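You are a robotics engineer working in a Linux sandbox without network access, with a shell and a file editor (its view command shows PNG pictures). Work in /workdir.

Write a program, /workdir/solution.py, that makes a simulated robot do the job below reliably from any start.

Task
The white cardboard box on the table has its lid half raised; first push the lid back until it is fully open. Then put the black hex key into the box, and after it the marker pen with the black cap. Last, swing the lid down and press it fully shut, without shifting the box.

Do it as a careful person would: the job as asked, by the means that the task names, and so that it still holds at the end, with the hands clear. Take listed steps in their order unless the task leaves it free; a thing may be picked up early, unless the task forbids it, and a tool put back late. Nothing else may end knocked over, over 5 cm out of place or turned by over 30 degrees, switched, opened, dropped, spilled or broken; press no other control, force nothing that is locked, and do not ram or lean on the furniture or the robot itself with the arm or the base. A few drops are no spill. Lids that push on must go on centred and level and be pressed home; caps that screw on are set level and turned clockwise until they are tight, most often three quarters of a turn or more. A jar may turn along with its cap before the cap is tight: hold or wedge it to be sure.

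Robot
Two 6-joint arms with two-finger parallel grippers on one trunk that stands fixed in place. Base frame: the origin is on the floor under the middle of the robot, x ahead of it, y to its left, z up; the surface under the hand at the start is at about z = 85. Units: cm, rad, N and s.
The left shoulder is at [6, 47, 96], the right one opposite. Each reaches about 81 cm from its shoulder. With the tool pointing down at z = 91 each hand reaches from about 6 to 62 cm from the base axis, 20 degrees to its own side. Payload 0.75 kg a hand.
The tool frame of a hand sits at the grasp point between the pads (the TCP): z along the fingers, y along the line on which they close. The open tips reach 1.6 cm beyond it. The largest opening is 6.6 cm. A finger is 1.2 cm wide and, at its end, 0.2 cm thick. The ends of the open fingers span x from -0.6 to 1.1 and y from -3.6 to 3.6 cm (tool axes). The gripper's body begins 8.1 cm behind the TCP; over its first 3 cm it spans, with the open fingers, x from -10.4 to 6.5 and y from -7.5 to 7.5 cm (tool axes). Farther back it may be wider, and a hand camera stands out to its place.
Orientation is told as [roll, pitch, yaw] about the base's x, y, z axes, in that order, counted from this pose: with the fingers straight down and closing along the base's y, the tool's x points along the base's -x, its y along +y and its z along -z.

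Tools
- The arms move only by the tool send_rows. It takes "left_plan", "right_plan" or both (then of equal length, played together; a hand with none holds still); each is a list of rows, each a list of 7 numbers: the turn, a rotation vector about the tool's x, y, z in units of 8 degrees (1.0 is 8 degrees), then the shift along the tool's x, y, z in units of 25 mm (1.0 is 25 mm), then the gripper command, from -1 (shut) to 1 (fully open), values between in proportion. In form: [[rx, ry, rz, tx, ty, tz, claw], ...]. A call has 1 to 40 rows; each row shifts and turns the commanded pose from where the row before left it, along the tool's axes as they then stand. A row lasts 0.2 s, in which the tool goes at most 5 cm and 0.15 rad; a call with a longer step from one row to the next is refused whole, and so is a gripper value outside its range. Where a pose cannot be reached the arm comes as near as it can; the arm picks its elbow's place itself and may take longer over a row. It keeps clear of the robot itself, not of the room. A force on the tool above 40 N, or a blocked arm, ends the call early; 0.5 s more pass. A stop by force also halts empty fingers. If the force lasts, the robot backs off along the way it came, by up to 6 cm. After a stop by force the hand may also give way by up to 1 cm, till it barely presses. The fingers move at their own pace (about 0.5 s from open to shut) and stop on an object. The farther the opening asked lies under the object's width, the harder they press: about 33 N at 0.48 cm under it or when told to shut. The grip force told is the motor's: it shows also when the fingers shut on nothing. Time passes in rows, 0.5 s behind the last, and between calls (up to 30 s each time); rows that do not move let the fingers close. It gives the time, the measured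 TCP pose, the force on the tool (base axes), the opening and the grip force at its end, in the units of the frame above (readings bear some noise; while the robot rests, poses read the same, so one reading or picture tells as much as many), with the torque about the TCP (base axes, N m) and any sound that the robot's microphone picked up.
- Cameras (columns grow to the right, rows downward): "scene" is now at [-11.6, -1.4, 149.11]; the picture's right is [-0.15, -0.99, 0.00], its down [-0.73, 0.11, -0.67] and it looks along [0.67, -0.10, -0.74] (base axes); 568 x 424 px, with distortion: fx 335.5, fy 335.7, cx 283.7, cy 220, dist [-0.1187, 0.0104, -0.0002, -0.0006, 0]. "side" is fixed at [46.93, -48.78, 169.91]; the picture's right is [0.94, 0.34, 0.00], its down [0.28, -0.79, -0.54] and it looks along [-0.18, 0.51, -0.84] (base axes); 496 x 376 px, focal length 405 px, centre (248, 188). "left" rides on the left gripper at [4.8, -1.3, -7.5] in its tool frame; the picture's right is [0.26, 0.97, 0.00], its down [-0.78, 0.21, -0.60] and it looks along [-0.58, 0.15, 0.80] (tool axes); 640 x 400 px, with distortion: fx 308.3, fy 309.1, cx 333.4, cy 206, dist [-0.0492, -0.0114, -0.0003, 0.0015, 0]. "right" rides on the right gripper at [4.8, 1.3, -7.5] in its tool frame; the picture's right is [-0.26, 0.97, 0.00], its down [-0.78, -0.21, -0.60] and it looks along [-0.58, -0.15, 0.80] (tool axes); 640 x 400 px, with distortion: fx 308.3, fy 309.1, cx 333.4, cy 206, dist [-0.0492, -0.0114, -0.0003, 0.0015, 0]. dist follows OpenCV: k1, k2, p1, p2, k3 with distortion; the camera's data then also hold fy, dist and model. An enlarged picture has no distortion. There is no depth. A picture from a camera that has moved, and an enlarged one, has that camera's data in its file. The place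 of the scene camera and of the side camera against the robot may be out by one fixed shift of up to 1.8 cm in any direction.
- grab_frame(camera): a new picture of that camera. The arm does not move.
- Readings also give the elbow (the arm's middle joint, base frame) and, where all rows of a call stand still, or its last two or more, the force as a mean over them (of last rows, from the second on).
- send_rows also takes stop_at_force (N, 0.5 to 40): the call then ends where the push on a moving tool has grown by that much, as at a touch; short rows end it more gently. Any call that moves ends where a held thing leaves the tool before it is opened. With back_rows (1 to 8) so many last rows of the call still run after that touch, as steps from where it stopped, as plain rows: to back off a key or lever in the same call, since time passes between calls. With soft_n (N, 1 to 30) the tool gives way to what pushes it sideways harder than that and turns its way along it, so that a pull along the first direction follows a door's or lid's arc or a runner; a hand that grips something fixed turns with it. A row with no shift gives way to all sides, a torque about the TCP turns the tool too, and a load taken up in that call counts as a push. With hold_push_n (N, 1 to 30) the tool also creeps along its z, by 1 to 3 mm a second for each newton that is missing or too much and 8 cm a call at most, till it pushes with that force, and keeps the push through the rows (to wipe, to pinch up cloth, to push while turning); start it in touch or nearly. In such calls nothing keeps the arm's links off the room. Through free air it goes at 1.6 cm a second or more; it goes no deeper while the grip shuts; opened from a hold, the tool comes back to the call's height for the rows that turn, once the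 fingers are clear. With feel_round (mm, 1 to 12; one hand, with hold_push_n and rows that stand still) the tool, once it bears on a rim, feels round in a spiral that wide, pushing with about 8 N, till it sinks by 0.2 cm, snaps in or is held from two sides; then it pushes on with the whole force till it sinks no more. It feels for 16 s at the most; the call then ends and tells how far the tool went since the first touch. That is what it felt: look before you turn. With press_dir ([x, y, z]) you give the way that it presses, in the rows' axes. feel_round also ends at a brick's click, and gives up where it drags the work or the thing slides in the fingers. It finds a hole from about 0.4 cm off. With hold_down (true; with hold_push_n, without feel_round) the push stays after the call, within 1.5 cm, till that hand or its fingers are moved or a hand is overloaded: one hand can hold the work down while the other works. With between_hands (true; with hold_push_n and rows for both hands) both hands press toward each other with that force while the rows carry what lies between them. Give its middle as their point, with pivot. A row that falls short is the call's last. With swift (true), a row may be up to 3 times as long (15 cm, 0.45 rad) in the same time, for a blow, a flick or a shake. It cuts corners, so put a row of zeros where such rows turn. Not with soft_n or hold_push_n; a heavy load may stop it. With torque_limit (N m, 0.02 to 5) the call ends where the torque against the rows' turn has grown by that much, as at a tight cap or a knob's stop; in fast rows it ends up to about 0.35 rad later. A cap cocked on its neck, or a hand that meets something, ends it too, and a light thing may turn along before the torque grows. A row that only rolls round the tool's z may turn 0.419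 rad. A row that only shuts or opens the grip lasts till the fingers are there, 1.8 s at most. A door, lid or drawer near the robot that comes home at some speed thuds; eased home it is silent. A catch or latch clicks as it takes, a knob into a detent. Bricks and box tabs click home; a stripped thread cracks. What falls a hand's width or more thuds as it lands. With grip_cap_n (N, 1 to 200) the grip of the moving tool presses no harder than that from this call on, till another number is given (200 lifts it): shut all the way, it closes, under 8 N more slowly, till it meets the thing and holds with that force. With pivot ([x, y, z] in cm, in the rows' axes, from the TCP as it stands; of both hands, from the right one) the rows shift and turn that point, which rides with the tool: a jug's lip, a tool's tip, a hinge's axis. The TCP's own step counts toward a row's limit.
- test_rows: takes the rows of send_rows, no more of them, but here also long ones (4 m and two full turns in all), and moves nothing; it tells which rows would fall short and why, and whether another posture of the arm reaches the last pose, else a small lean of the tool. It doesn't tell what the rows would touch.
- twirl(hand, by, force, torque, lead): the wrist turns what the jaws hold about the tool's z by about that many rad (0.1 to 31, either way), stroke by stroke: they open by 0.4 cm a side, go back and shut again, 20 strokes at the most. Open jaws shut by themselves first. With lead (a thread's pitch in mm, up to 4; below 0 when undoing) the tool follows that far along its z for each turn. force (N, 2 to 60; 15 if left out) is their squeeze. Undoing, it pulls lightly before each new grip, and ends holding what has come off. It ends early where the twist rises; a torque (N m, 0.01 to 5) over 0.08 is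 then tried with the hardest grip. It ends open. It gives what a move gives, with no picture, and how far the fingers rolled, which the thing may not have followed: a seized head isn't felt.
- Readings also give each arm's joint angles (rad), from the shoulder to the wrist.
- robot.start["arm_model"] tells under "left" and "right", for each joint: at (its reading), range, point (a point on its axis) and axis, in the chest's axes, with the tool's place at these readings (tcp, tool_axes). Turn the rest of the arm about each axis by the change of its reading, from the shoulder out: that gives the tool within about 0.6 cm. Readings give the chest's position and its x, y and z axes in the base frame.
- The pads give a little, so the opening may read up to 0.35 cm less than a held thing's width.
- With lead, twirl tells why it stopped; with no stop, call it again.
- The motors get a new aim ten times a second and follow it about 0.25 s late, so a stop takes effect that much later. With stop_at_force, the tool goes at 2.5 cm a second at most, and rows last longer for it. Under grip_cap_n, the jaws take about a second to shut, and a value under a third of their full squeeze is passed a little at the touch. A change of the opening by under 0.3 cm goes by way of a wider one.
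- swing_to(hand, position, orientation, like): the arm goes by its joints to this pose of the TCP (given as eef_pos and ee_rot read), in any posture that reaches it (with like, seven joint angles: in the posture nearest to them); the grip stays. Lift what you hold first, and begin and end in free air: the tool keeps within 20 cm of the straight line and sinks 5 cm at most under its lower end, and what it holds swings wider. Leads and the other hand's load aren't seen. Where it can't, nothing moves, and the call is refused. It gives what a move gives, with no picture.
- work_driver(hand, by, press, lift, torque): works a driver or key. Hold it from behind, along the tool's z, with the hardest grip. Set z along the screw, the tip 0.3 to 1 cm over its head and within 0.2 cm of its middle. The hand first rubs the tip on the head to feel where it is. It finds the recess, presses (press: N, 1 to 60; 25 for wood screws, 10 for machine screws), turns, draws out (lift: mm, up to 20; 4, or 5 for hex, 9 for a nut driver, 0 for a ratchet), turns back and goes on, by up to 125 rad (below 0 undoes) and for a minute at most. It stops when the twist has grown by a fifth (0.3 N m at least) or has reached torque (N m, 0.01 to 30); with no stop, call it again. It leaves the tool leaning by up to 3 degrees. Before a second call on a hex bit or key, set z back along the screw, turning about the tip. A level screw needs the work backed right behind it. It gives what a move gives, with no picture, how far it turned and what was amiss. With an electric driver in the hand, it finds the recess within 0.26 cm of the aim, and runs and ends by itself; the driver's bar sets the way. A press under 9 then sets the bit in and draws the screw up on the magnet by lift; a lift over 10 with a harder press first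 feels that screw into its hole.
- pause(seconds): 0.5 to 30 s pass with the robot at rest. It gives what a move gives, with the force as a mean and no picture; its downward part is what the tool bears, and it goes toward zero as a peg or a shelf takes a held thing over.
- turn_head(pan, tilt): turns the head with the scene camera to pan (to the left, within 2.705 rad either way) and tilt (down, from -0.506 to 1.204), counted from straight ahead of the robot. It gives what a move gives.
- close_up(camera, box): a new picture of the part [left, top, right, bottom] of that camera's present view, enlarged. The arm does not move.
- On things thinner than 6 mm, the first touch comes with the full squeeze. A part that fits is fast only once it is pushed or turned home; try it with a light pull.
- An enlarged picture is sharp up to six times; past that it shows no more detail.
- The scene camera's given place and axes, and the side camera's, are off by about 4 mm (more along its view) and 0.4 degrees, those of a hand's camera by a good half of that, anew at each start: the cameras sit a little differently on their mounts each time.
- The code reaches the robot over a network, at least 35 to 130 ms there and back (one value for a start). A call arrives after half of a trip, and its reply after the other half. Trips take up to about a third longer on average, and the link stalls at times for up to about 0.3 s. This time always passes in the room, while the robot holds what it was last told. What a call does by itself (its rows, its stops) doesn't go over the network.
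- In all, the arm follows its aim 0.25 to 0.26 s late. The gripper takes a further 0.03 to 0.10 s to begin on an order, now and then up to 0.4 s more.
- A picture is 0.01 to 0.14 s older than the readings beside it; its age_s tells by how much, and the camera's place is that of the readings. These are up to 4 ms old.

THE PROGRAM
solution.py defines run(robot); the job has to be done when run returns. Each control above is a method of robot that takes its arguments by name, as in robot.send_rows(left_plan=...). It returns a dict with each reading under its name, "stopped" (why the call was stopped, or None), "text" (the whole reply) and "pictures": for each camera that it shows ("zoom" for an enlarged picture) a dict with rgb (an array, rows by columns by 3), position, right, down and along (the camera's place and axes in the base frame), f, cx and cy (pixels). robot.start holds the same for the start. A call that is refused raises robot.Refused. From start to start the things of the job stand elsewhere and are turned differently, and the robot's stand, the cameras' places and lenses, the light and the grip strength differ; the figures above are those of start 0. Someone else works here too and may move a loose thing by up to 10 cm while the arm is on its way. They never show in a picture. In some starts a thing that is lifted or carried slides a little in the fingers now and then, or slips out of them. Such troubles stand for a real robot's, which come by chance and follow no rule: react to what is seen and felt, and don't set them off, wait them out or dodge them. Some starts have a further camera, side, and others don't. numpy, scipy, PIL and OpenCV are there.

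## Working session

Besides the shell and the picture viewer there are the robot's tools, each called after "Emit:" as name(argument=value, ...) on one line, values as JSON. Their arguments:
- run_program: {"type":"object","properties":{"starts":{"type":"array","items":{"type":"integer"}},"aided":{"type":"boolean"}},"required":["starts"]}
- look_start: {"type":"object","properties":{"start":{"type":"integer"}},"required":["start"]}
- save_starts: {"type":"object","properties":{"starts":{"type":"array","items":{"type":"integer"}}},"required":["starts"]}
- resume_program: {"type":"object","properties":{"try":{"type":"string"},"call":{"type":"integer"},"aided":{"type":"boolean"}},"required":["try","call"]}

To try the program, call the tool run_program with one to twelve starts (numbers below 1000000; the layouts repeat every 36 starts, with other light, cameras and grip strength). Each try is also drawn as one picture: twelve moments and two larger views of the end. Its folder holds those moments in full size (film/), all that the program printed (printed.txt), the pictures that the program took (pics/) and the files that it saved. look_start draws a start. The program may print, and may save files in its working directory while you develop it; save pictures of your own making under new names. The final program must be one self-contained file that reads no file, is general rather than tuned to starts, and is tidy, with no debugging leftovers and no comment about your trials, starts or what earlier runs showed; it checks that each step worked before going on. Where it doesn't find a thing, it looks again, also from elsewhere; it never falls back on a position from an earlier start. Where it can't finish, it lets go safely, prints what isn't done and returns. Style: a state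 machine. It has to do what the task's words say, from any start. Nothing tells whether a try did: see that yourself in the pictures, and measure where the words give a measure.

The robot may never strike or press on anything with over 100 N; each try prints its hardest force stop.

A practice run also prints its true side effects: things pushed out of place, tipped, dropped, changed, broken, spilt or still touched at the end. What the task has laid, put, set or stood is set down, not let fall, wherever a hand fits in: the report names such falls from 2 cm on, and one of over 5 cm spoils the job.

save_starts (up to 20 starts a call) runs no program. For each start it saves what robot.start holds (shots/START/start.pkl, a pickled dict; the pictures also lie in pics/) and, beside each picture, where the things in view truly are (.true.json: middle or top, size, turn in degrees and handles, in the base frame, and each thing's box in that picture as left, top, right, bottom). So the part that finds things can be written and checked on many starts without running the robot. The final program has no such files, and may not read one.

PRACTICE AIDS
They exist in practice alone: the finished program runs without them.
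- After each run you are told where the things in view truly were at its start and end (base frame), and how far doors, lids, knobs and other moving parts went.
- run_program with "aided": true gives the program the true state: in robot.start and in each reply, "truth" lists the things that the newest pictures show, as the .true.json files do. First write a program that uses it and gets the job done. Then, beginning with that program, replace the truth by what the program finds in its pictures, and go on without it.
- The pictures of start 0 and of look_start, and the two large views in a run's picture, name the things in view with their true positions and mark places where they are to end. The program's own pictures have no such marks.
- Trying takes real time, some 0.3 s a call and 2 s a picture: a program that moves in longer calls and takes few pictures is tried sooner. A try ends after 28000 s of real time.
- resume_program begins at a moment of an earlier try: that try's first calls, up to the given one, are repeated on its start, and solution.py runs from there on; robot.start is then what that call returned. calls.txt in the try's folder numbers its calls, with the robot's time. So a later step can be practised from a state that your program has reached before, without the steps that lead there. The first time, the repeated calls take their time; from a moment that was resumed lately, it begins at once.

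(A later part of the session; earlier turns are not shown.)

View /workdir/v/nudge5_new.png

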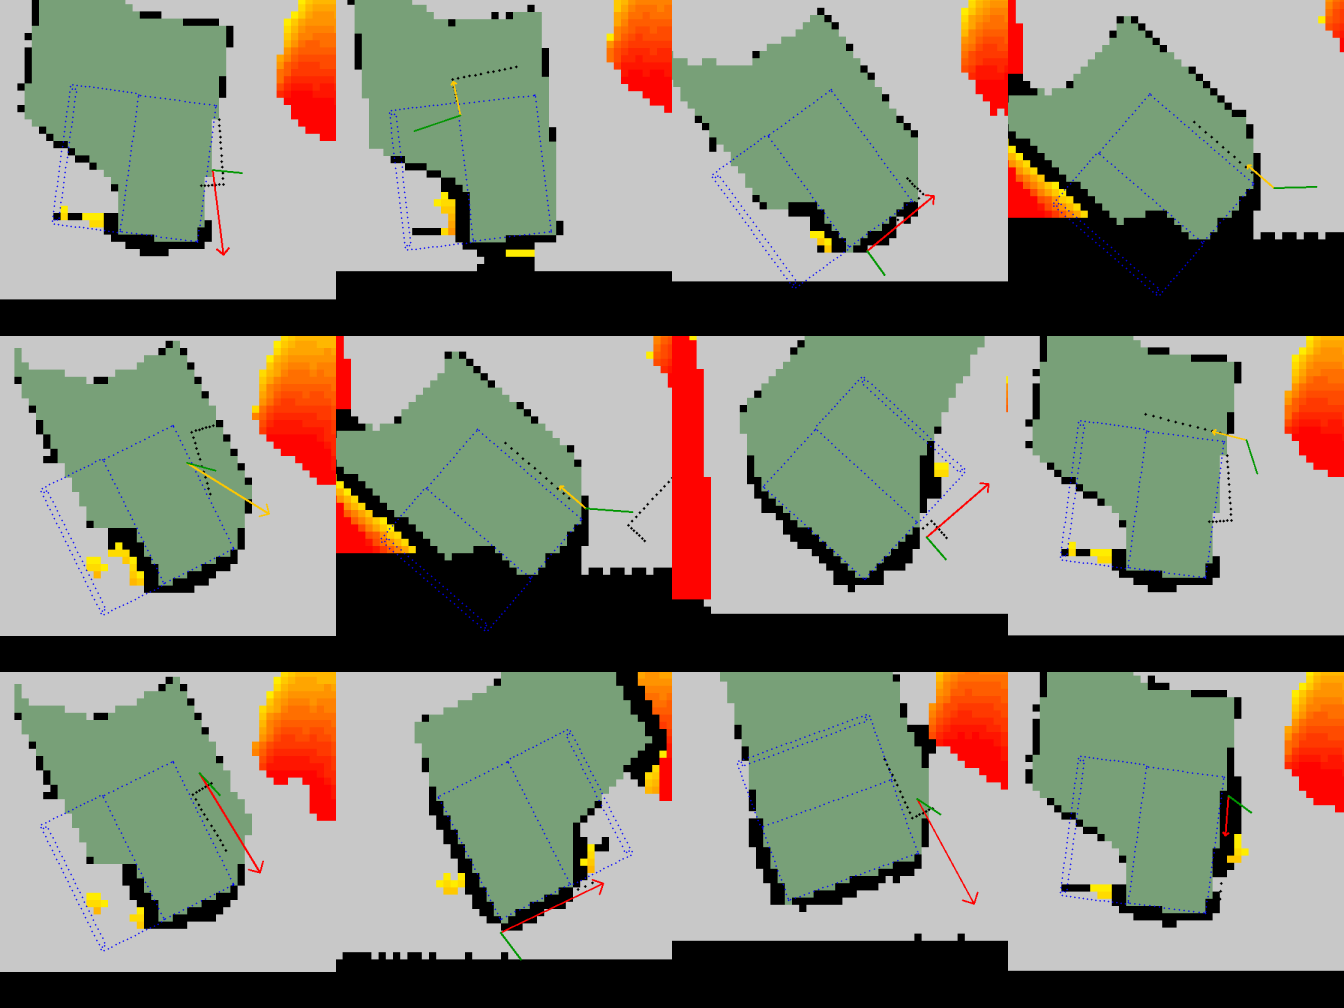

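```bash
cd /workdir; cat src/a_head.py src/b_view.py src/c_box.py
```

```text
"""Opens the box, puts the hex key and then the marker pen into it, and presses the lid shut.

A state machine (Job, at the end) alternates between looking at the table and one short action, so every step is
checked by the look that follows it. Everything is placed in the scene camera's frame; each arm learns how far its
readings are off that frame by looking at the box with its own camera. Units are cm, rad and N.
"""
import copy
import functools
import itertools
from collections import Counter, namedtuple
from enum import Enum

import cv2
import numpy as np
from scipy import ndimage
from scipy.spatial.transform import Rotation

TABLE = 85.0
AHEAD, LEFT, UP = np.eye(3)
IMPOSSIBLE = 10.0
RANDOM = np.random.default_rng(0)


class Trouble(Exception):
    """A step did not go as planned."""


# ---------------------------------------------------------------- geometry

def length(vectors):
    return np.linalg.norm(vectors, axis=-1)


def unit(vectors):
    return vectors / np.maximum(length(vectors), 1e-12)[..., None]


def dot(first, second):
    return (first * second).sum(axis=-1)


def stack(*parts):
    return np.stack(np.broadcast_arrays(*parts), axis=-1)


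def wrap(angle):
    return (angle + np.pi) % (2 * np.pi) - np.pi


def heading(angle):
    return stack(np.cos(angle), np.sin(angle), 0.0)


def rot(vectors):
    vectors = np.asarray(vectors, float)
    return Rotation.from_rotvec(vectors.reshape(-1, 3)).as_matrix().reshape(vectors.shape + (3,))


def about(axis, angles):
    return rot(np.multiply.outer(angles, axis))


def apply(axes, vectors):
    return (axes @ np.asarray(vectors)[..., None])[..., 0]


class Frame:
    """A place with its axes, or a whole array of them."""

    def __init__(self, position, axes):
        self.position, self.axes = np.asarray(position, float), axes

    def __getitem__(self, index):
        return Frame(self.position[index], self.axes[index])

    def __matmul__(self, other):
        return Frame(self.position + apply(self.axes, other.position), self.axes @ other.axes)

    def inverse(self):
        back = self.axes.swapaxes(-1, -2)
        return Frame(-apply(back, self.position), back)

    def shifted(self, shift):
        return Frame(self.position + shift, self.axes)

    def to_world(self, points):
        return points @ self.axes.swapaxes(-1, -2) + self.position[..., None, :]

    def to_local(self, points):
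        return (points - self.position[..., None, :]) @ self.axes


def strain(value, least, ample, weight=1.0):
    """A cost that fades as a margin grows from the least to an ample one, and soars short of the least."""
    share = (value - least) / (ample - least)
    return weight * np.exp(-3 * np.maximum(share, 0)) + 40 * np.maximum(-share, 0)


def optimise(cost, bounds, count, seed=(), rounds=14):
    """The cheapest numbers within bounds, and their cost.

    Many numbers are drawn at random, some of them beginning with the seed. The best ones each start a line that is
    refined by ever finer changes, while the worse lines die out.
    """
    def rate(pool):
        flat = pool.reshape(-1, len(low))
        batches = np.array_split(flat, 1 + len(flat) // 250)
        return np.concatenate([cost(batch) for batch in batches]).reshape(pool.shape[:-1])

    low, high = np.array(bounds, float).T
    pool = RANDOM.uniform(low, high, (count, len(low)))
    pool[:1 if len(seed) == len(low) else count // 8, :len(seed)] = seed
    pool = np.clip(pool, low, high)
    costs = rate(pool)
    for step in range(rounds):
        lines = np.argsort(costs)[:max(2, int(count / 80 * 0.05 ** (step / rounds)))]
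        pool, costs = pool[lines], costs[lines]
        shape = (len(lines), count // 6 // len(lines), len(low))
        change = RANDOM.normal(size=shape) * (RANDOM.random(shape) < 0.6) * RANDOM.uniform(0.2, 1.5, (*shape[:2], 1))
        brood = np.clip(pool[:, None] + change * (high - low) * 0.14 * 0.07 ** (step / rounds), low, high)
        ratings = rate(brood)
        best = np.take_along_axis(brood, np.argsort(ratings)[:, :1 + shape[1] // 6, None], axis=1).mean(axis=1) - pool
        blends = np.clip(pool[:, None] + np.array([0, 1, 2, 3.5])[:, None] * best[:, None], low, high)
        brood, ratings = np.hstack([brood, blends]), np.hstack([ratings, rate(blends)])
        pool, costs = brood[np.arange(len(lines)), ratings.argmin(axis=1)], ratings.min(axis=1)
    return pool[costs.argmin()], costs.min()
# ---------------------------------------------------------------- pictures

class View:
    """An undistorted picture with its pinhole camera."""

    def __init__(self, picture):
        self.rgb = np.ascontiguousarray(picture["rgb"], np.uint8)
        self.f, self.cx, self.cy = picture["f"], picture["cx"] - 0.5, picture["cy"] - 0.5
        self.position = np.array(picture["position"], float)
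        axes = np.array([picture["right"], picture["down"], picture["along"]], float)
        left, _, right = np.linalg.svd(axes)
        self.axes = left @ right
        self.valid = np.ones(self.rgb.shape[:2], bool)
        self.source = np.indices(self.valid.shape)[::-1]
        if picture.get("dist") is not None:
            self._undistort(picture.get("fy", self.f), np.array(picture["dist"], float))
        self.height, self.width = self.valid.shape

    def _undistort(self, fy, dist):
        height, width = self.valid.shape
        lens = np.array([[self.f, 0, self.cx], [0, fy, self.cy], [0, 0, 1]])
        pad = 24
        self.cx, self.cy = self.cx + pad, self.cy + pad
        pinhole = np.array([[self.f, 0, self.cx], [0, self.f, self.cy], [0, 0, 1]])
        u, v = cv2.initUndistortRectifyMap(lens, dist, None, pinhole, (width + 2 * pad, height + 2 * pad), cv2.CV_32FC1)
        self.rgb = cv2.remap(self.rgb, u, v, cv2.INTER_LINEAR, borderMode=cv2.BORDER_REPLICATE)
        self.valid, self.source = (u >= 0) & (u <= width - 1) & (v >= 0) & (v <= height - 1), np.array([u, v])

    def carried(self, frame):
        """The same picture, its camera's place and axes taken as lying in this frame."""
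        other = copy.copy(self)
        other.position, other.axes = frame.position + frame.axes @ self.position, self.axes @ frame.axes.T
        return other

    def moved(self, change, pivot):
        """The same picture, its camera turned about a pivot (three numbers) and then shifted (three more)."""
        axes = rot(change[:3])
        return self.carried(Frame(pivot - axes @ pivot + change[3:], axes))

    def project(self, points):
        local = (np.asarray(points, float) - self.position) @ self.axes.T
        depth = np.maximum(local[..., 2:], 1e-3)
        return local[..., :2] / depth * self.f + (self.cx, self.cy)

    def rays(self, pixels):
        flat = (np.asarray(pixels, float) - (self.cx, self.cy)) / self.f
        return flat @ self.axes[:2] + self.axes[2]

    def cover(self, centres, radii):
        """The pixels that these balls cover."""
        mask = np.zeros((self.height, self.width), np.uint8)
        depths = (centres - self.position) @ self.axes[2]
        for pixel, radius, depth in zip(self.project(centres), radii, depths):
            if depth > radius:
                cv2.circle(mask, tuple(np.rint(pixel).astype(int)), int(self.f * radius / depth + 1), 1, -1)
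        return mask > 0

    def window(self, points, margin):
        """Left, top, right and bottom of the part of the camera's own picture that holds these points."""
        pixels = self.project(points)
        corners = np.maximum([pixels.min(axis=0) - margin, pixels.max(axis=0) + margin], 0)
        (left, top), (right, bottom) = corners.astype(int)
        u, v = self.source[:, top:bottom, left:right][:, self.valid[top:bottom, left:right]]
        return [int(u.min()), int(v.min()), int(u.max()), int(v.max())] if len(u) > 400 else None

    def inside(self, pixels, border=0):
        u, v = pixels[..., 0], pixels[..., 1]
        return (u >= border) & (u <= self.width - 1 - border) & (v >= border) & (v <= self.height - 1 - border)

    def lookup(self, image, pixels, outside=0):
        """Nearest-pixel values of an image of this view."""
        u = np.clip(np.rint(pixels[..., 0]), 0, self.width - 1).astype(int)
        v = np.clip(np.rint(pixels[..., 1]), 0, self.height - 1).astype(int)
        return np.where(self.inside(pixels), image[v, u], outside)

    def tones(self, blur):
        """Log brightness, warmth (yellow against blue) and redness (red against green)."""
        smooth = np.log(cv2.GaussianBlur(self.rgb.astype(np.float32), (0, 0), blur) + 4)
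        red, green, blue = cv2.split(smooth)
        return 0.3 * red + 0.5 * green + 0.2 * blue, 0.4 * red + 0.6 * green - blue, red - green


def sample(image, pixels):
    """Bilinear values of an image at a two-dimensional array of pixels."""
    pixels = np.clip(pixels, -1e4, 1e4).astype(np.float32)
    return cv2.remap(image, pixels[..., 0], pixels[..., 1], cv2.INTER_LINEAR, borderMode=cv2.BORDER_REPLICATE)


def grow(mask, radius):
    kernel = cv2.getStructuringElement(cv2.MORPH_ELLIPSE, (2 * radius + 1,) * 2)
    return cv2.dilate(mask.astype(np.uint8), kernel) > 0


def shrink(mask, radius):
    return ~grow(~mask, radius)
# ---------------------------------------------------------------- the box

class Box:
    """The box in its own frame: origin under its middle, x along it, y toward the hinge."""

    HALF_LENGTH, HALF_WIDTH, HEIGHT, FLOOR, CARD = 9.65, 5.52, 8.64, 0.33, 0.1
    LID, LID_HALF, FLAP, FLAP_INSET, FLAP_SETBACK = 10.96, 9.76, 1.5, 0.47, 0.12
    HINGE = np.array([0.0, 5.54, 8.7])
    HALF_RAISED, UPRIGHT, TOPPLED, OPEN = np.radians([75, 85, 135, 150])

    def __init__(self, x, y, yaw, lid):
        self.origin = np.array([x, y, TABLE])
        self.yaw, self.lid = yaw, lid
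        self.axes = about(UP, yaw)

    def with_lid(self, lid):
        return Box(*self.origin[:2], self.yaw, lid)

    def to_world(self, points):
        return np.asarray(points) @ self.axes.T + self.origin

    def to_local(self, points):
        return (np.asarray(points) - self.origin) @ self.axes

    def apart(self, other):
        """The most that a corner lies off the other box's."""
        return length(self.origin - other.origin) + 11 * abs(wrap(self.yaw - other.yaw))

    @staticmethod
    def lid_axes(lid):
        """Directions from the hinge to the free edge, and out of the lid's inner face."""
        c, s = np.cos(lid), np.sin(lid)
        return stack(0.0, -c, s), stack(0.0, -s, -c)

    def panels(self):
        """Corner and two sides of each panel: four walls, floor, lid and flap."""
        a, b, h = self.HALF_LENGTH, self.HALF_WIDTH, self.HEIGHT
        out, inner = self.lid_axes(self.lid)
        along, across, up = 2 * a * AHEAD, 2 * b * LEFT, h * UP
        corner = np.array([-a, -b, 0])
        flap = self.HINGE + (self.LID - self.FLAP_SETBACK) * out + (self.FLAP_INSET - a, 0, 0)
        return np.array([
            (corner, along, up), (corner + across, along, up), (corner, across, up), (corner + along, across, up),
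            (corner, along, across), (self.HINGE - self.LID_HALF * AHEAD, 2 * self.LID_HALF * AHEAD, self.LID * out),
            (flap, along * (1 - self.FLAP_INSET / a), self.FLAP * inner)])

    def twin_lid(self, eye):
        """The other angle at which the lid's free edge would show at the same place."""
        _, y, z = self.to_local(eye) - self.HINGE - self.LID * self.lid_axes(self.lid)[0]
        return wrap(2 * np.arctan2(z, -y) - self.lid) + np.pi

    def edges(self, eye):
        """Start and run of each edge; of the walls, those of the faces that are turned to the eye."""
        half, lines = np.array([self.HALF_LENGTH, self.HALF_WIDTH, 0]), []
        signs = np.array([(-1, -1, 0), (1, -1, 0), (1, 1, 0), (-1, 1, 0)])
        for sign, following in zip(signs, np.roll(signs, -1, axis=0)):
            normal, along = (sign + following) / 2, (following - sign) / 2
            inner, inner_corner = eye @ normal < half @ np.abs(normal), (eye * sign < half)[:2].all()
            start, run = sign * half - inner * self.CARD * normal, 2 * half * along
            lines += [(start + inner * self.FLOOR * UP, run), (start + self.HEIGHT * UP, run),
                      (sign * (half - inner_corner * self.CARD), self.HEIGHT * UP)]
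        for corner, first, second in self.panels()[5:]:
            lines += [(corner + second, first), (corner, second), (corner + first, second)]
        return np.array(lines)

    def outline(self, spacing, view=None):
        """Points on the edges in the box frame, and the edges' directions there; with a view, those that it shows."""
        eye = 99 * UP if view is None else self.to_local(view.position)
        points, directions = [], []
        for start, run in self.edges(eye):
            count = max(1, int(round(length(run) / spacing)))
            points.append(start + np.outer((np.arange(count) + 0.5) / count, run))
            directions.append(np.tile(unit(run), (count, 1)))
        points, directions = np.vstack(points), np.vstack(directions)
        seen = slice(None) if view is None else ~self.hides(points, eye)
        return points[seen], directions[seen]

    def hides(self, points, eye):
        """Which points a panel hides from the eye (both in the box frame)."""
        rays = eye - points
        distance, hidden = length(rays), False
        for corner, first, second in self.panels():
            normal = unit(np.cross(first, second))
            gap, rate = (corner - points) @ normal, rays @ normal
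            share = gap / np.where(np.abs(rate) < 1e-9, 1e-9, rate)
            hit = points + share[..., None] * rays - corner
            u, v = hit @ first / (first @ first), hit @ second / (second @ second)
            within = (u > 0) & (u < 1) & (v > 0) & (v < 1)
            hidden = hidden | (within & (share * distance > 0.25) & (np.abs(gap) > 0.1) & (share < 1))
        return hidden

    def silhouette(self, view):
        mask = np.zeros((view.height, view.width), np.uint8)
        for corner, first, second in self.panels():
            quad = self.to_world([corner, corner + first, corner + first + second, corner + second])
            cv2.fillConvexPoly(mask, np.rint(np.clip(view.project(quad), -9e3, 9e3)).astype(np.int32), 1)
        return mask > 0

    def from_lid(self, points, lid):
        """Box-frame points as: along the hinge, out from it, and off the lid's inner face."""
        y, z = points[..., 1] - self.HINGE[1], points[..., 2] - self.HINGE[2]
        c, s = np.cos(lid), np.sin(lid)
        return points[..., 0], z * s - y * c, -y * s - z * c

    def lid_gaps(self, points, lid):
        """How far box-frame points are from the lid and its flap."""
        along, out, off = self.from_lid(points, lid)
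        sheet = (out - np.clip(out, 0, self.LID)) ** 2 + off ** 2
        flap = (out - self.LID + self.FLAP_SETBACK) ** 2 + (off - np.clip(off, 0, self.FLAP)) ** 2
        return np.sqrt(np.maximum(np.abs(along) - self.HALF_LENGTH, 0) ** 2 + np.minimum(sheet, flap))

    def under_open_lid(self, points):
        x, y, _ = self.to_local(points).T
        return (np.abs(x) < self.LID_HALF + 1) & (y > self.HALF_WIDTH) & (y < self.HALF_WIDTH + self.LID)

    def outside(self, points):
        """How far box-frame points lie outside the walls, seen from above; negative is inside."""
        x, y = np.abs(points[..., 0]) - self.HALF_LENGTH, np.abs(points[..., 1]) - self.HALF_WIDTH
        return np.sqrt(np.maximum(x, 0) ** 2 + np.maximum(y, 0) ** 2) + np.minimum(np.maximum(x, y), 0)

    def wall_gaps(self, points):
        return np.sqrt(self.outside(points) ** 2 + np.maximum(points[..., 2] - self.HEIGHT, 0) ** 2)
```

```bash
cd /workdir; cat src/d_fit.py; sed -n 70,200p src/e_things.py; cat src/f_bench.py
```

```text
class Evidence:
    """What a picture says about the box: its edges, and where the warm grey of card shows."""

    BINS, NO_SAY = 8, 0.3

    def __init__(self, view, expected=None):
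        self.view = view
        self.light, self.warm, redness = view.tones(0.8)
        light, warm, redness = view.tones(2.0)
        clipped = grow(cv2.blur(view.rgb.max(axis=2), (3, 3)) >= 250, 1)
        bright = np.percentile(light[view.valid], 90)
        self.blind = grow(self.light < bright - 1.15, 3) | grow(~view.valid, 2)
        plain = ~self.blind & ~clipped & (light > bright - 0.6)
        plain &= np.abs(redness - np.median(redness[plain] if plain.any() else redness)) < 0.08
        around = plain if expected is None else plain & ~grow(expected.silhouette(view), 12)
        around = around if around.sum() > 500 else plain
        cool = np.percentile(warm[around], 45) if around.any() else 0.0
        neutral = np.abs(redness - np.median(redness[around] if around.any() else redness)) < 0.1
        card = np.clip((warm - cool - 0.025) / 0.04, 0, 1) * np.clip((cool + 0.3 - warm) / 0.05, 0, 1)
        self.card = np.where(self.blind, 0.4, np.where(clipped, 0.1, card * neutral)).astype(np.float32)
        self.warm = cv2.GaussianBlur(self.warm, (0, 0), 1.0)
        self._edges = {}

    @staticmethod
    def strength(light_slope, warm_slope):
        slope = np.sqrt(light_slope ** 2 + (1.5 * warm_slope) ** 2)
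        return slope ** 2 / (slope ** 2 + 0.018 ** 2)

    def edges(self, spread):
        """Edge strength for each direction of the normal, spread over some pixels."""
        if spread not in self._edges:
            slopes = [cv2.Sobel(image, cv2.CV_32F, *order, scale=0.125)
                      for image in (self.light, self.warm) for order in ((1, 0), (0, 1))]
            maps = []
            for angle in np.arange(self.BINS) * np.pi / self.BINS:
                c, s = np.cos(angle), np.sin(angle)
                across = self.strength(c * slopes[0] + s * slopes[1], c * slopes[2] + s * slopes[3])
                aligned = (c * slopes[0] + s * slopes[1]) ** 2 / (slopes[0] ** 2 + slopes[1] ** 2 + 1e-9)
                edge = cv2.GaussianBlur(np.where(self.blind, 0, across * aligned ** 3).astype(np.float32), (0, 0), 0.8)
                edge = cv2.dilate(edge, cv2.getStructuringElement(cv2.MORPH_ELLIPSE, (2 * spread + 1,) * 2))
                maps.append(np.where(self.blind, self.NO_SAY, cv2.GaussianBlur(edge, (0, 0), 0.6 * spread)))
            self._edges[spread] = np.array(maps, np.float32)
        return self._edges[spread]

    def template(self, box, view, spacing):
        """Box-frame points to test a pose with: on visible edges, on the card and just off it."""
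        points, directions = box.outline(spacing, view)
        grid = np.array(list(itertools.product((0.12, 0.37, 0.63, 0.88), (0.2, 0.8))))
        on_card = np.vstack([corner + grid @ (first, second) for corner, first, second in box.panels()[:6]])
        eye = box.to_local(view.position)
        side = unit(np.cross(directions, points - eye))
        off_card = np.vstack([points + 1.2 * side, points - 1.2 * side])
        off_card = off_card[box.hides(2 * off_card - eye, eye) == 0]
        return points, directions, on_card, off_card

    def _along_edges(self, points, directions, to_pixels, spread):
        view, pixels = self.view, to_pixels(points)
        along = to_pixels(points + 0.3 * directions) - pixels
        bins = np.rint(np.arctan2(along[..., 0], -along[..., 1]) * self.BINS / np.pi).astype(int) % self.BINS
        u = np.clip(np.rint(pixels[..., 0]), 0, view.width - 1).astype(int)
        v = np.clip(np.rint(pixels[..., 1]), 0, view.height - 1).astype(int)
        return np.where(view.inside(pixels), self.edges(spread)[bins, v, u], self.NO_SAY)

    def score(self, template, to_pixels, spread):
        """Rates many like poses at once; to_pixels maps box-frame points to (pose, point, 2) pixels."""
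        points, directions, on_card, off_card = template
        on = self.view.lookup(self.card, to_pixels(on_card), 0.4).mean(axis=1)
        off = self.view.lookup(self.card, to_pixels(off_card), 0.4).mean(axis=1) if len(off_card) else 0.4
        return self._along_edges(points, directions, to_pixels, spread).mean(axis=1) + 0.5 * (on - off)

    def support(self, box, view):
        """Rates a pose against unlike ones: the length of edge that bears it out, each stretch counted once."""
        def to_pixels(points):
            return view.project(box.to_world(points))[None]

        template = self.template(box, view, 1.0)
        pixels = to_pixels(template[0]) * length(box.origin - view.position) / view.f
        crowding = np.maximum(1 - length(pixels - pixels.swapaxes(0, 1)), 0).sum(axis=0)
        edges = (self._along_edges(*template[:2], to_pixels, 1)[0] - self.NO_SAY) / crowding
        return 0.5 * self.score(template, to_pixels, 1)[0] + edges.sum() / 80


class Fit:
    """A box and a camera correction that explain a picture.

    The ten numbers are changes of the box's x, y, yaw and lid, then the camera's turn and shift.
    """

    def __init__(self, evidence, box, sigma, pivot=None):
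        self.evidence, self.prior, self.sigma = evidence, box, np.maximum(np.array(sigma, float), 1e-5)
        self.pivot = evidence.view.position if pivot is None else pivot
        self.change, self.covariance = np.zeros(10), np.diag(self.sigma ** 2)
        self.quality, self.seen = 0.0, 0.0

    def at(self, change):
        box = Box(*(self.prior.origin[:2] + change[:2]), self.prior.yaw + change[2], self.prior.lid + change[3])
        return box, self.evidence.view.moved(change[4:], self.pivot)

    @property
    def box(self):
        return self.at(self.change)[0]

    @property
    def view(self):
        return self.at(self.change)[1]

    def _pixels(self, changes, points, lid):
        """Pixels of box-frame points (made for this lid angle) under each of many changes."""
        view = self.evidence.view
        local = np.broadcast_to(points, (len(changes),) + points.shape).copy()
        on_lid = self.prior.lid_gaps(points, lid) < self.prior.wall_gaps(points)
        swing = about(-AHEAD, self.prior.lid + changes[:, 3] - lid)
        local[:, on_lid] = (points[on_lid] - Box.HINGE) @ swing.transpose(0, 2, 1) + Box.HINGE
        origin = self.prior.origin + changes[:, :3] * (1, 1, 0) - changes[:, 7:] - self.pivot
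        world = Frame(origin, about(UP, self.prior.yaw + changes[:, 2])).to_world(local)
        return view.project(world @ rot(changes[:, 4:7]) + self.pivot)

    def search(self, spreads=(7, 7, 4, 4, 2, 2), count=1500):
        """Cross-entropy search over the prior."""
        mean, cover = self.change, np.diag(self.sigma ** 2)
        for step, spread in enumerate(spreads):
            box, view = self.at(mean)
            template = self.evidence.template(box, view, 2.0)
            changes = RANDOM.multivariate_normal(mean, cover, count * (4 if step == 0 else 1))
            score = self.evidence.score(template, lambda points: self._pixels(changes, points, box.lid), spread)
            score -= 0.004 * ((changes / self.sigma) ** 2).sum(axis=1)
            best = changes[np.argsort(-score)[:50]]
            mean, cover = best[:20].mean(axis=0), 1.5 * np.cov(best.T) + np.diag((0.02 * self.sigma) ** 2)
        self.change = mean
        return self

    def _profiles(self, reach):
        """Visible edge points with their normals and the edge strength along those."""
        box, view = self.at(self.change)
        points, directions = box.outline(0.6, view)
        pixels = view.project(box.to_world(points))
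        along = view.project(box.to_world(points + 0.3 * directions)) - pixels
        keep = (length(along) > 0.3) & (view.lookup(self.evidence.blind, pixels, True) == 0)
        self.seen = keep.sum() / max(len(keep), 1)
        points, pixels, along = points[keep], pixels[keep], unit(along[keep])
        if len(points) < 20:
            return None
        normals = along[:, ::-1] * (-1, 1)
        steps = np.arange(-reach - 0.5, reach + 0.75, 0.5)
        lines = pixels[:, None] + steps[None, :, None] * normals[:, None]
        light, warm = (sum(sample(image, lines + k * along[:, None]) for k in (-3, -1.5, 0, 1.5, 3)) / 5
                       for image in (self.evidence.light, self.evidence.warm))
        light, warm = light[:, 2:] - light[:, :-2], warm[:, 2:] - warm[:, :-2]
        slope = np.hypot(light, 1.5 * warm)
        peak = np.zeros_like(slope, bool)
        peak[:, 1:-1] = (slope[:, 1:-1] >= slope[:, :-2]) & (slope[:, 1:-1] > slope[:, 2:])
        peak &= view.lookup(self.evidence.blind, lines[:, 1:-1], True) == 0
        return points, pixels, normals, steps[1:-1], self.evidence.strength(light, warm) * peak

    def refine(self, widths=(5, 4, 3, 2.5, 2, 1.5, 1.5, 1.2)):
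        """Pulls the model's edges onto the picture's."""
        for width in widths:
            found = self._profiles(int(3 * width))
            if found is None:
                self.quality = 0.0
                return self
            points, pixels, normals, steps, strength = found
            pull = strength * np.exp(-0.5 * (steps / width) ** 2)
            weight, miss = pull.max(axis=1), steps[pull.argmax(axis=1)]
            nudged = self._pixels(self.change + 1e-4 * np.eye(10), points, self.box.lid)
            slopes = np.einsum("kni,ni->nk", nudged - pixels, normals) / 1e-4
            normal = slopes.T @ (weight[:, None] * slopes) / 4 + np.diag(self.sigma ** -2)
            drive = slopes.T @ (weight * miss) / 4 - self.change / self.sigma ** 2
            self.change = self.change + np.linalg.solve(normal, drive)
        self.quality = weight.mean()
        self.covariance = np.linalg.inv(normal)
        return self

    def polished(self, hops=40):
        """The best of many fits refined from near this one, since an edge may have latched onto its neighbour."""
        best = self.refine()
        for _ in range(hops):
            other = copy.copy(best)
            other.change = RANDOM.multivariate_normal(best.change, best.covariance * RANDOM.uniform(4, 22) ** 2)
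            best = max(best, other.refine((3, 2.5, 2, 1.5, 1.2)), key=lambda fit: fit.quality - 0.003 * fit.surprise)
        return best

    @property
    def surprise(self):
        return ((self.change / self.sigma) ** 2).sum()

    def rating(self):
        return 0.5 * self.quality + self.evidence.support(*self.at(self.change)) - 0.004 * self.surprise


def scan_for_box(evidence, lids):
    """The likeliest poses of the box anywhere on the table, best first."""
    view, found = evidence.view, []
    xs, ys = np.meshgrid(np.arange(18, 80, 1.5), np.arange(-60, 60, 1.5))
    cells = np.c_[xs.ravel(), ys.ravel(), np.full(xs.size, TABLE)]
    probes = np.array(list(itertools.product((-3, 3), (-3, 3), (2, 7))))
    card = view.lookup(evidence.card, view.project(cells[:, None] + probes)).mean(axis=1)
    cells = cells[card > min(0.55, 0.8 * card.max())]
    blocks = np.floor(cells[:, :2] / 15).astype(int)
    for block in np.unique(blocks, axis=0):
        places = cells[(blocks == block).all(axis=1)]
        for lid, yaw in itertools.product(lids, np.radians(np.arange(0, 360, 8))):
            box = Box(*places.mean(axis=0)[:2], yaw, lid)
            score = evidence.score(evidence.template(box, view, 2.5),
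                                   lambda points: view.project(points @ box.axes.T + places[:, None]), 3)
            found.append((score.max(), Box(*places[score.argmax(), :2], yaw, lid)))
    kept = []
    for _, box in sorted(found, key=lambda item: -item[0]):
        if all(np.linalg.norm(box.origin - other.origin) > 4 or abs(wrap(box.yaw - other.yaw)) > 0.3
               or box.lid != other.lid for other in kept):
            kept.append(box)
    return kept[:5]


def find_box(view, last, lids):
    """The best fit of the box to a scene picture, or None; where it was last is favoured."""
    def fitted(box, room):
        sigma = room * np.array([0.5, 0.5, 0.03, 0.04, 0.0015, 0.0015, 0.0015, 0, 0, 0.1])
        return Fit(evidence, box, sigma).search((3, 2, 1), 400).refine((3, 2, 1.5, 1.2, 1, 1))

    def with_likeliest_lid(box):
        swung = (box.with_lid(lid) for lid in np.radians(np.arange(0, 154, 3)))
        return max(swung, key=lambda other: evidence.support(other, view))

    def rating(fit):
        return fit.rating() + 0.12 * (last is not None and fit.box.apart(last) < 1.0)

    evidence = Evidence(view)
    fits = [fitted(box, 2.7) for box in scan_for_box(evidence, lids)]
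    if last is not None:
        fits += [fitted(last, 1.2), fitted(with_likeliest_lid(last), 1.2)]
    if fits:
        fits.append(fitted(with_likeliest_lid(max(fits, key=rating).box), 1.2))
    return max(fits, key=rating, default=None)
        rgb = cv2.GaussianBlur(sample(view.rgb, pixels).astype(np.float32), (0, 0), 0.8)
        rgb /= 1 + np.percentile(rgb[self.known][::7] if self.known.any() else rgb[0], 75, axis=0).astype(np.float32)
        most, least = rgb.max(axis=2), rgb.min(axis=2)
        ground = cv2.morphologyEx(cv2.blur(most, (5, 5)), cv2.MORPH_CLOSE, np.ones((3 * self.PER_CM + 1,) * 2))
        # Along the table's metal rim the ground comes in long stripes, and the dark ones tell nothing.
        along_rim = np.ones((1, 13 * self.PER_CM + 1))
        stripes = cv2.morphologyEx(cv2.erode(most, np.ones((3, 1))), cv2.MORPH_CLOSE, along_rim)
        ground = np.where(x < bench.front + 1, np.minimum(ground, stripes), ground)
        self.known &= (x >= bench.front + 1) | (ground > 0.45)
        ground = np.clip(ground, 0.4, 1.0)
        self.black = np.clip((0.9 - most / ground) / 0.55, 0, 1)
        self.blank = np.clip((least / ground - 0.35) / 0.5, 0, 1)

    def _read(self, image, points):
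        """For each stroke of points: its mean where it can be seen, and how much of it can."""
        cells = np.rint((points - self.low) * self.PER_CM).astype(int).clip(0, len(image) - 1)
        seen = self.known[cells[..., 0], cells[..., 1]]
        total = (image[cells[..., 0], cells[..., 1]] * seen).sum(axis=-1)
        return np.where(seen.sum(axis=-1) > 1, total / np.maximum(seen.sum(axis=-1), 1), 0.8), seen.mean(axis=-1)

    def match(self, side, guesses, whole=True):
        """How well guesses of (x, y, yaw, scale) fit, from 0 to 1; if whole, most of the thing has to be in sight."""
        x, y, yaw, scale = guesses.T[..., None, None]
        c, s = scale * np.cos(yaw), scale * np.sin(yaw)
        (black, seen), (blank, seen_around) = (
            self._read(image, stack(x + c * p[..., 0] - s * side * p[..., 1], y + s * p[..., 0] + c * side * p[..., 1]))
            for image, p in ((self.black, self.kind.black), (self.blank, self.kind.blank)))
        black = (black.mean(axis=1) + black.min(axis=1)) / 2
        blank = (blank.mean(axis=1) + np.sort(blank, axis=1)[:, self.kind.spare]) / 2
        unseen = np.maximum(0.8 - seen.mean(axis=1), 0) + np.maximum(0.5 - seen.min(axis=1), 0)
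        unseen += np.maximum(0.6 - seen_around.mean(axis=1), 0)
        return (black + blank) / 4 + np.minimum(black, blank) / 2 - 1.5 * unseen * whole

    def guesses(self, side):
        """Poses that put the thing's first black stroke on a black place with bare surroundings."""
        bare = cv2.blur(np.where(self.known, self.blank, 0.7).astype(np.float32), (5 * self.PER_CM,) * 2)
        likely = self.known & self.on_table & (self.black > 0.4) & (bare > 0.45)
        places = self.low + 2 * np.argwhere(likely[::2, ::2]) / self.PER_CM
        places = places[::1 + len(places) // 2500]
        yaws = np.radians(np.arange(0, 360, 4))
        middles = places[:, None] - apply(about(UP, yaws), self.kind.black[0].mean(axis=0) * (1, side, 1))[:, :2]
        return stack(middles[..., 0], middles[..., 1], yaws, 1.0).reshape(-1, 4)

    def refined(self, side, guess, room, whole=True):
        """The thing that fits best within some room round a guess."""
        (x, y, yaw, _), cost = optimise(lambda pool: -self.match(side, pool, whole), np.c_[guess - room, guess + room],
                                        1200, guess)
        return Thing(self.kind, x, y, yaw, side, -cost)


def find_again(thing, view, hidden, bench):
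    """The thing as a picture from close by shows it, if what can be seen of it agrees with it lying about there."""
    shades = Shades(thing.kind, view, hidden, bench, thing.frame.position, 12)
    guess = np.array([*thing.frame.position[:2], thing.yaw, 1])
    found = shades.refined(thing.side, guess, np.array([1.5, 1.5, 0.1, 0.1]), whole=False)
    return found if found.likeness > 0.75 else None


def find_thing(kind, view, hidden, bench, middle, half, least):
    """The thing, if the picture shows it lying within this far of a place on the table or in the box."""
    shades, found = Shades(kind, view, hidden, bench, middle, half), []
    for side in kind.sides:
        guesses = shades.guesses(side)
        if len(guesses):
            fits = [shades.match(side, part) for part in np.array_split(guesses, 1 + len(guesses) // 9000)]
            found.append(shades.refined(side, guesses[np.concatenate(fits).argmax()], np.array([0.7, 0.7, 0.1, 0.1])))
    best = max(found, key=lambda thing: thing.likeness, default=None)
    if best is None or best.likeness < least:
        return None
    # The markings lie on the side that faces the camera, so they seem shifted along the thing.
    sight = best.frame.to_local(view.position[None])[0]
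    x, y, _ = best.frame.position + best.frame.axes[:, 0] * 0.8 * kind.radius * sight[0] / length(sight[1:])
    return Thing(kind, x, y, best.yaw, best.side, best.likeness)
# ---------------------------------------------------------------- the rest of the table

def bare_table(view, box, loose):
    """The pixels that show table, empty but for the loose things: the smooth, even stretch that the box stands on."""
    light, warm, redness = view.tones(1.3)
    slope = np.hypot(*(cv2.Sobel(light, cv2.CV_32F, *order, scale=0.125) for order in ((1, 0), (0, 1))))
    card = box.silhouette(view)
    smooth = (slope < 0.025) & view.valid & ~card
    around = smooth & grow(card, 40) & ~grow(card, 8)
    around &= light >= np.percentile(light[around], 40)
    usual = [np.median(tone[around]) for tone in (light, warm, redness)]
    plain = smooth & (light > usual[0] - 0.6) & (np.abs(warm - usual[1]) < 0.13) & (np.abs(redness - usual[2]) < 0.09)
    plain = (shrink(grow(plain, 1), 1) & (slope < 0.04) | loose) & ~card
    labels, _ = ndimage.label(shrink(plain, 6))
    touching = np.bincount(labels[around | loose], minlength=labels.max() + 1)
    touching[0] = 0
    return grow((touching > 0.05 * touching.max())[labels], 9) & plain


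class Bench:
    """The table as one look shows it: the box, the things, the bare places and the room that clutter may fill."""

    CORNER, CELLS = np.array([0.0, -85.0, TABLE]), (100, 170, 30)
    TALLEST, RIM, FARTHEST, LEFT_WALL = 13, 3.3, 74, 63

    def __init__(self, box, view, things):
        self.view, self.box, self.things = view, box, things
        cells = self.CORNER + np.moveaxis(np.indices(self.CELLS), 0, -1)
        self.places = cells[:, :, 0]
        pixels = view.project(cells[:, :, :self.TALLEST + 1])
        card, loose = box.silhouette(view), np.zeros_like(view.valid)
        for thing in things.values():
            loose |= thing.cover(view, 1.5)
        bare = bare_table(view, box, loose)
        self.bare = view.lookup(bare, pixels[:, :, 0], False)
        self.behind_box = view.lookup(card, pixels[:, :, 0], False)
        # Clutter stands on the table, so it can only fill columns that look cluttered all the way down.
        clutter = grow(shrink(~bare & ~grow(card, 7), 2), 2)
        self.filled = np.zeros(self.CELLS, bool)
        self.filled[:, :, :self.TALLEST + 1] = np.logical_and.accumulate(view.lookup(clutter, pixels, True), axis=2)
        self.front = int(np.median(self.bare.argmax(axis=0)[self.bare.any(axis=0)]))
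        self.edge = self.front - self.RIM
        self.filled[:self.front + 2] = False
        self._fields = {}

    def _cells(self, points):
        return tuple(np.moveaxis(np.rint(points - self.CORNER).astype(int).clip(0, np.array(self.CELLS) - 1), -1, 0))

    def _field(self, without):
        """Distances from clutter in space, and from the edge of the bare table, with one thing left out."""
        if without not in self._fields:
            filled = self.filled.copy()
            for kind, thing in self.things.items():
                if kind is not without and not self.in_box(thing):
                    filled[self._cells(thing.points)] = True
                    filled[self._cells(thing.points + kind.radius * UP)] = True
            self._fields[without] = (ndimage.distance_transform_edt(~filled) - 0.5,
                                     ndimage.distance_transform_edt(self.bare & ~filled.any(axis=2)) - 0.5)
        return self._fields[without]

    def in_box(self, thing):
        return self.box.outside(self.box.to_local(thing.points)).max() < 0.5

    def clutter_gaps(self, points, without=None):
        above = np.maximum(points[..., 2] - TABLE - self.CELLS[2], 0)
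        return np.minimum(self._field(without)[0][self._cells(points)] + above, self.LEFT_WALL - points[..., 1])

    def bare_around(self, points, without):
        """How far the table is bare round these points."""
        from_box = self.box.outside(self.box.to_local(points)) - 1.0
        return np.minimum(self._field(without)[1][self._cells(points)[:2]], from_box)

    def note(self, kind, thing):
        """Records where a thing lies now, or with None that it does not lie on the table."""
        self.things = {other: known for other, known in {**self.things, kind: thing}.items() if known is not None}
        self._fields = {}

    def block(self, points):
        self.filled[self._cells(points)] = True
        self._fields = {}

    def gaps(self, centres, radii, lid, without=None):
        """The gaps from these balls to the lid, and to the walls and the clutter."""
        local = self.box.to_local(centres).astype(np.float32)
        rest = np.minimum(self.box.wall_gaps(local), self.clutter_gaps(centres, without))
        return self.box.lid_gaps(local, np.float32(lid)) - radii, rest - radii

    def room(self, centres, radii, lid=None, without=None):
        """The least gap from these balls to anything that stands on the table."""
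        return np.minimum(*self.gaps(centres, radii, self.box.lid if lid is None else lid, without)).min(axis=-1)


def height_of(frames, balls):
    """How far the lowest of these balls is above the table."""
    return (frames.axes[..., 2, :] @ balls[:, :3].T - balls[:, 3]).min(axis=-1) + frames.position[..., 2] - TABLE
```

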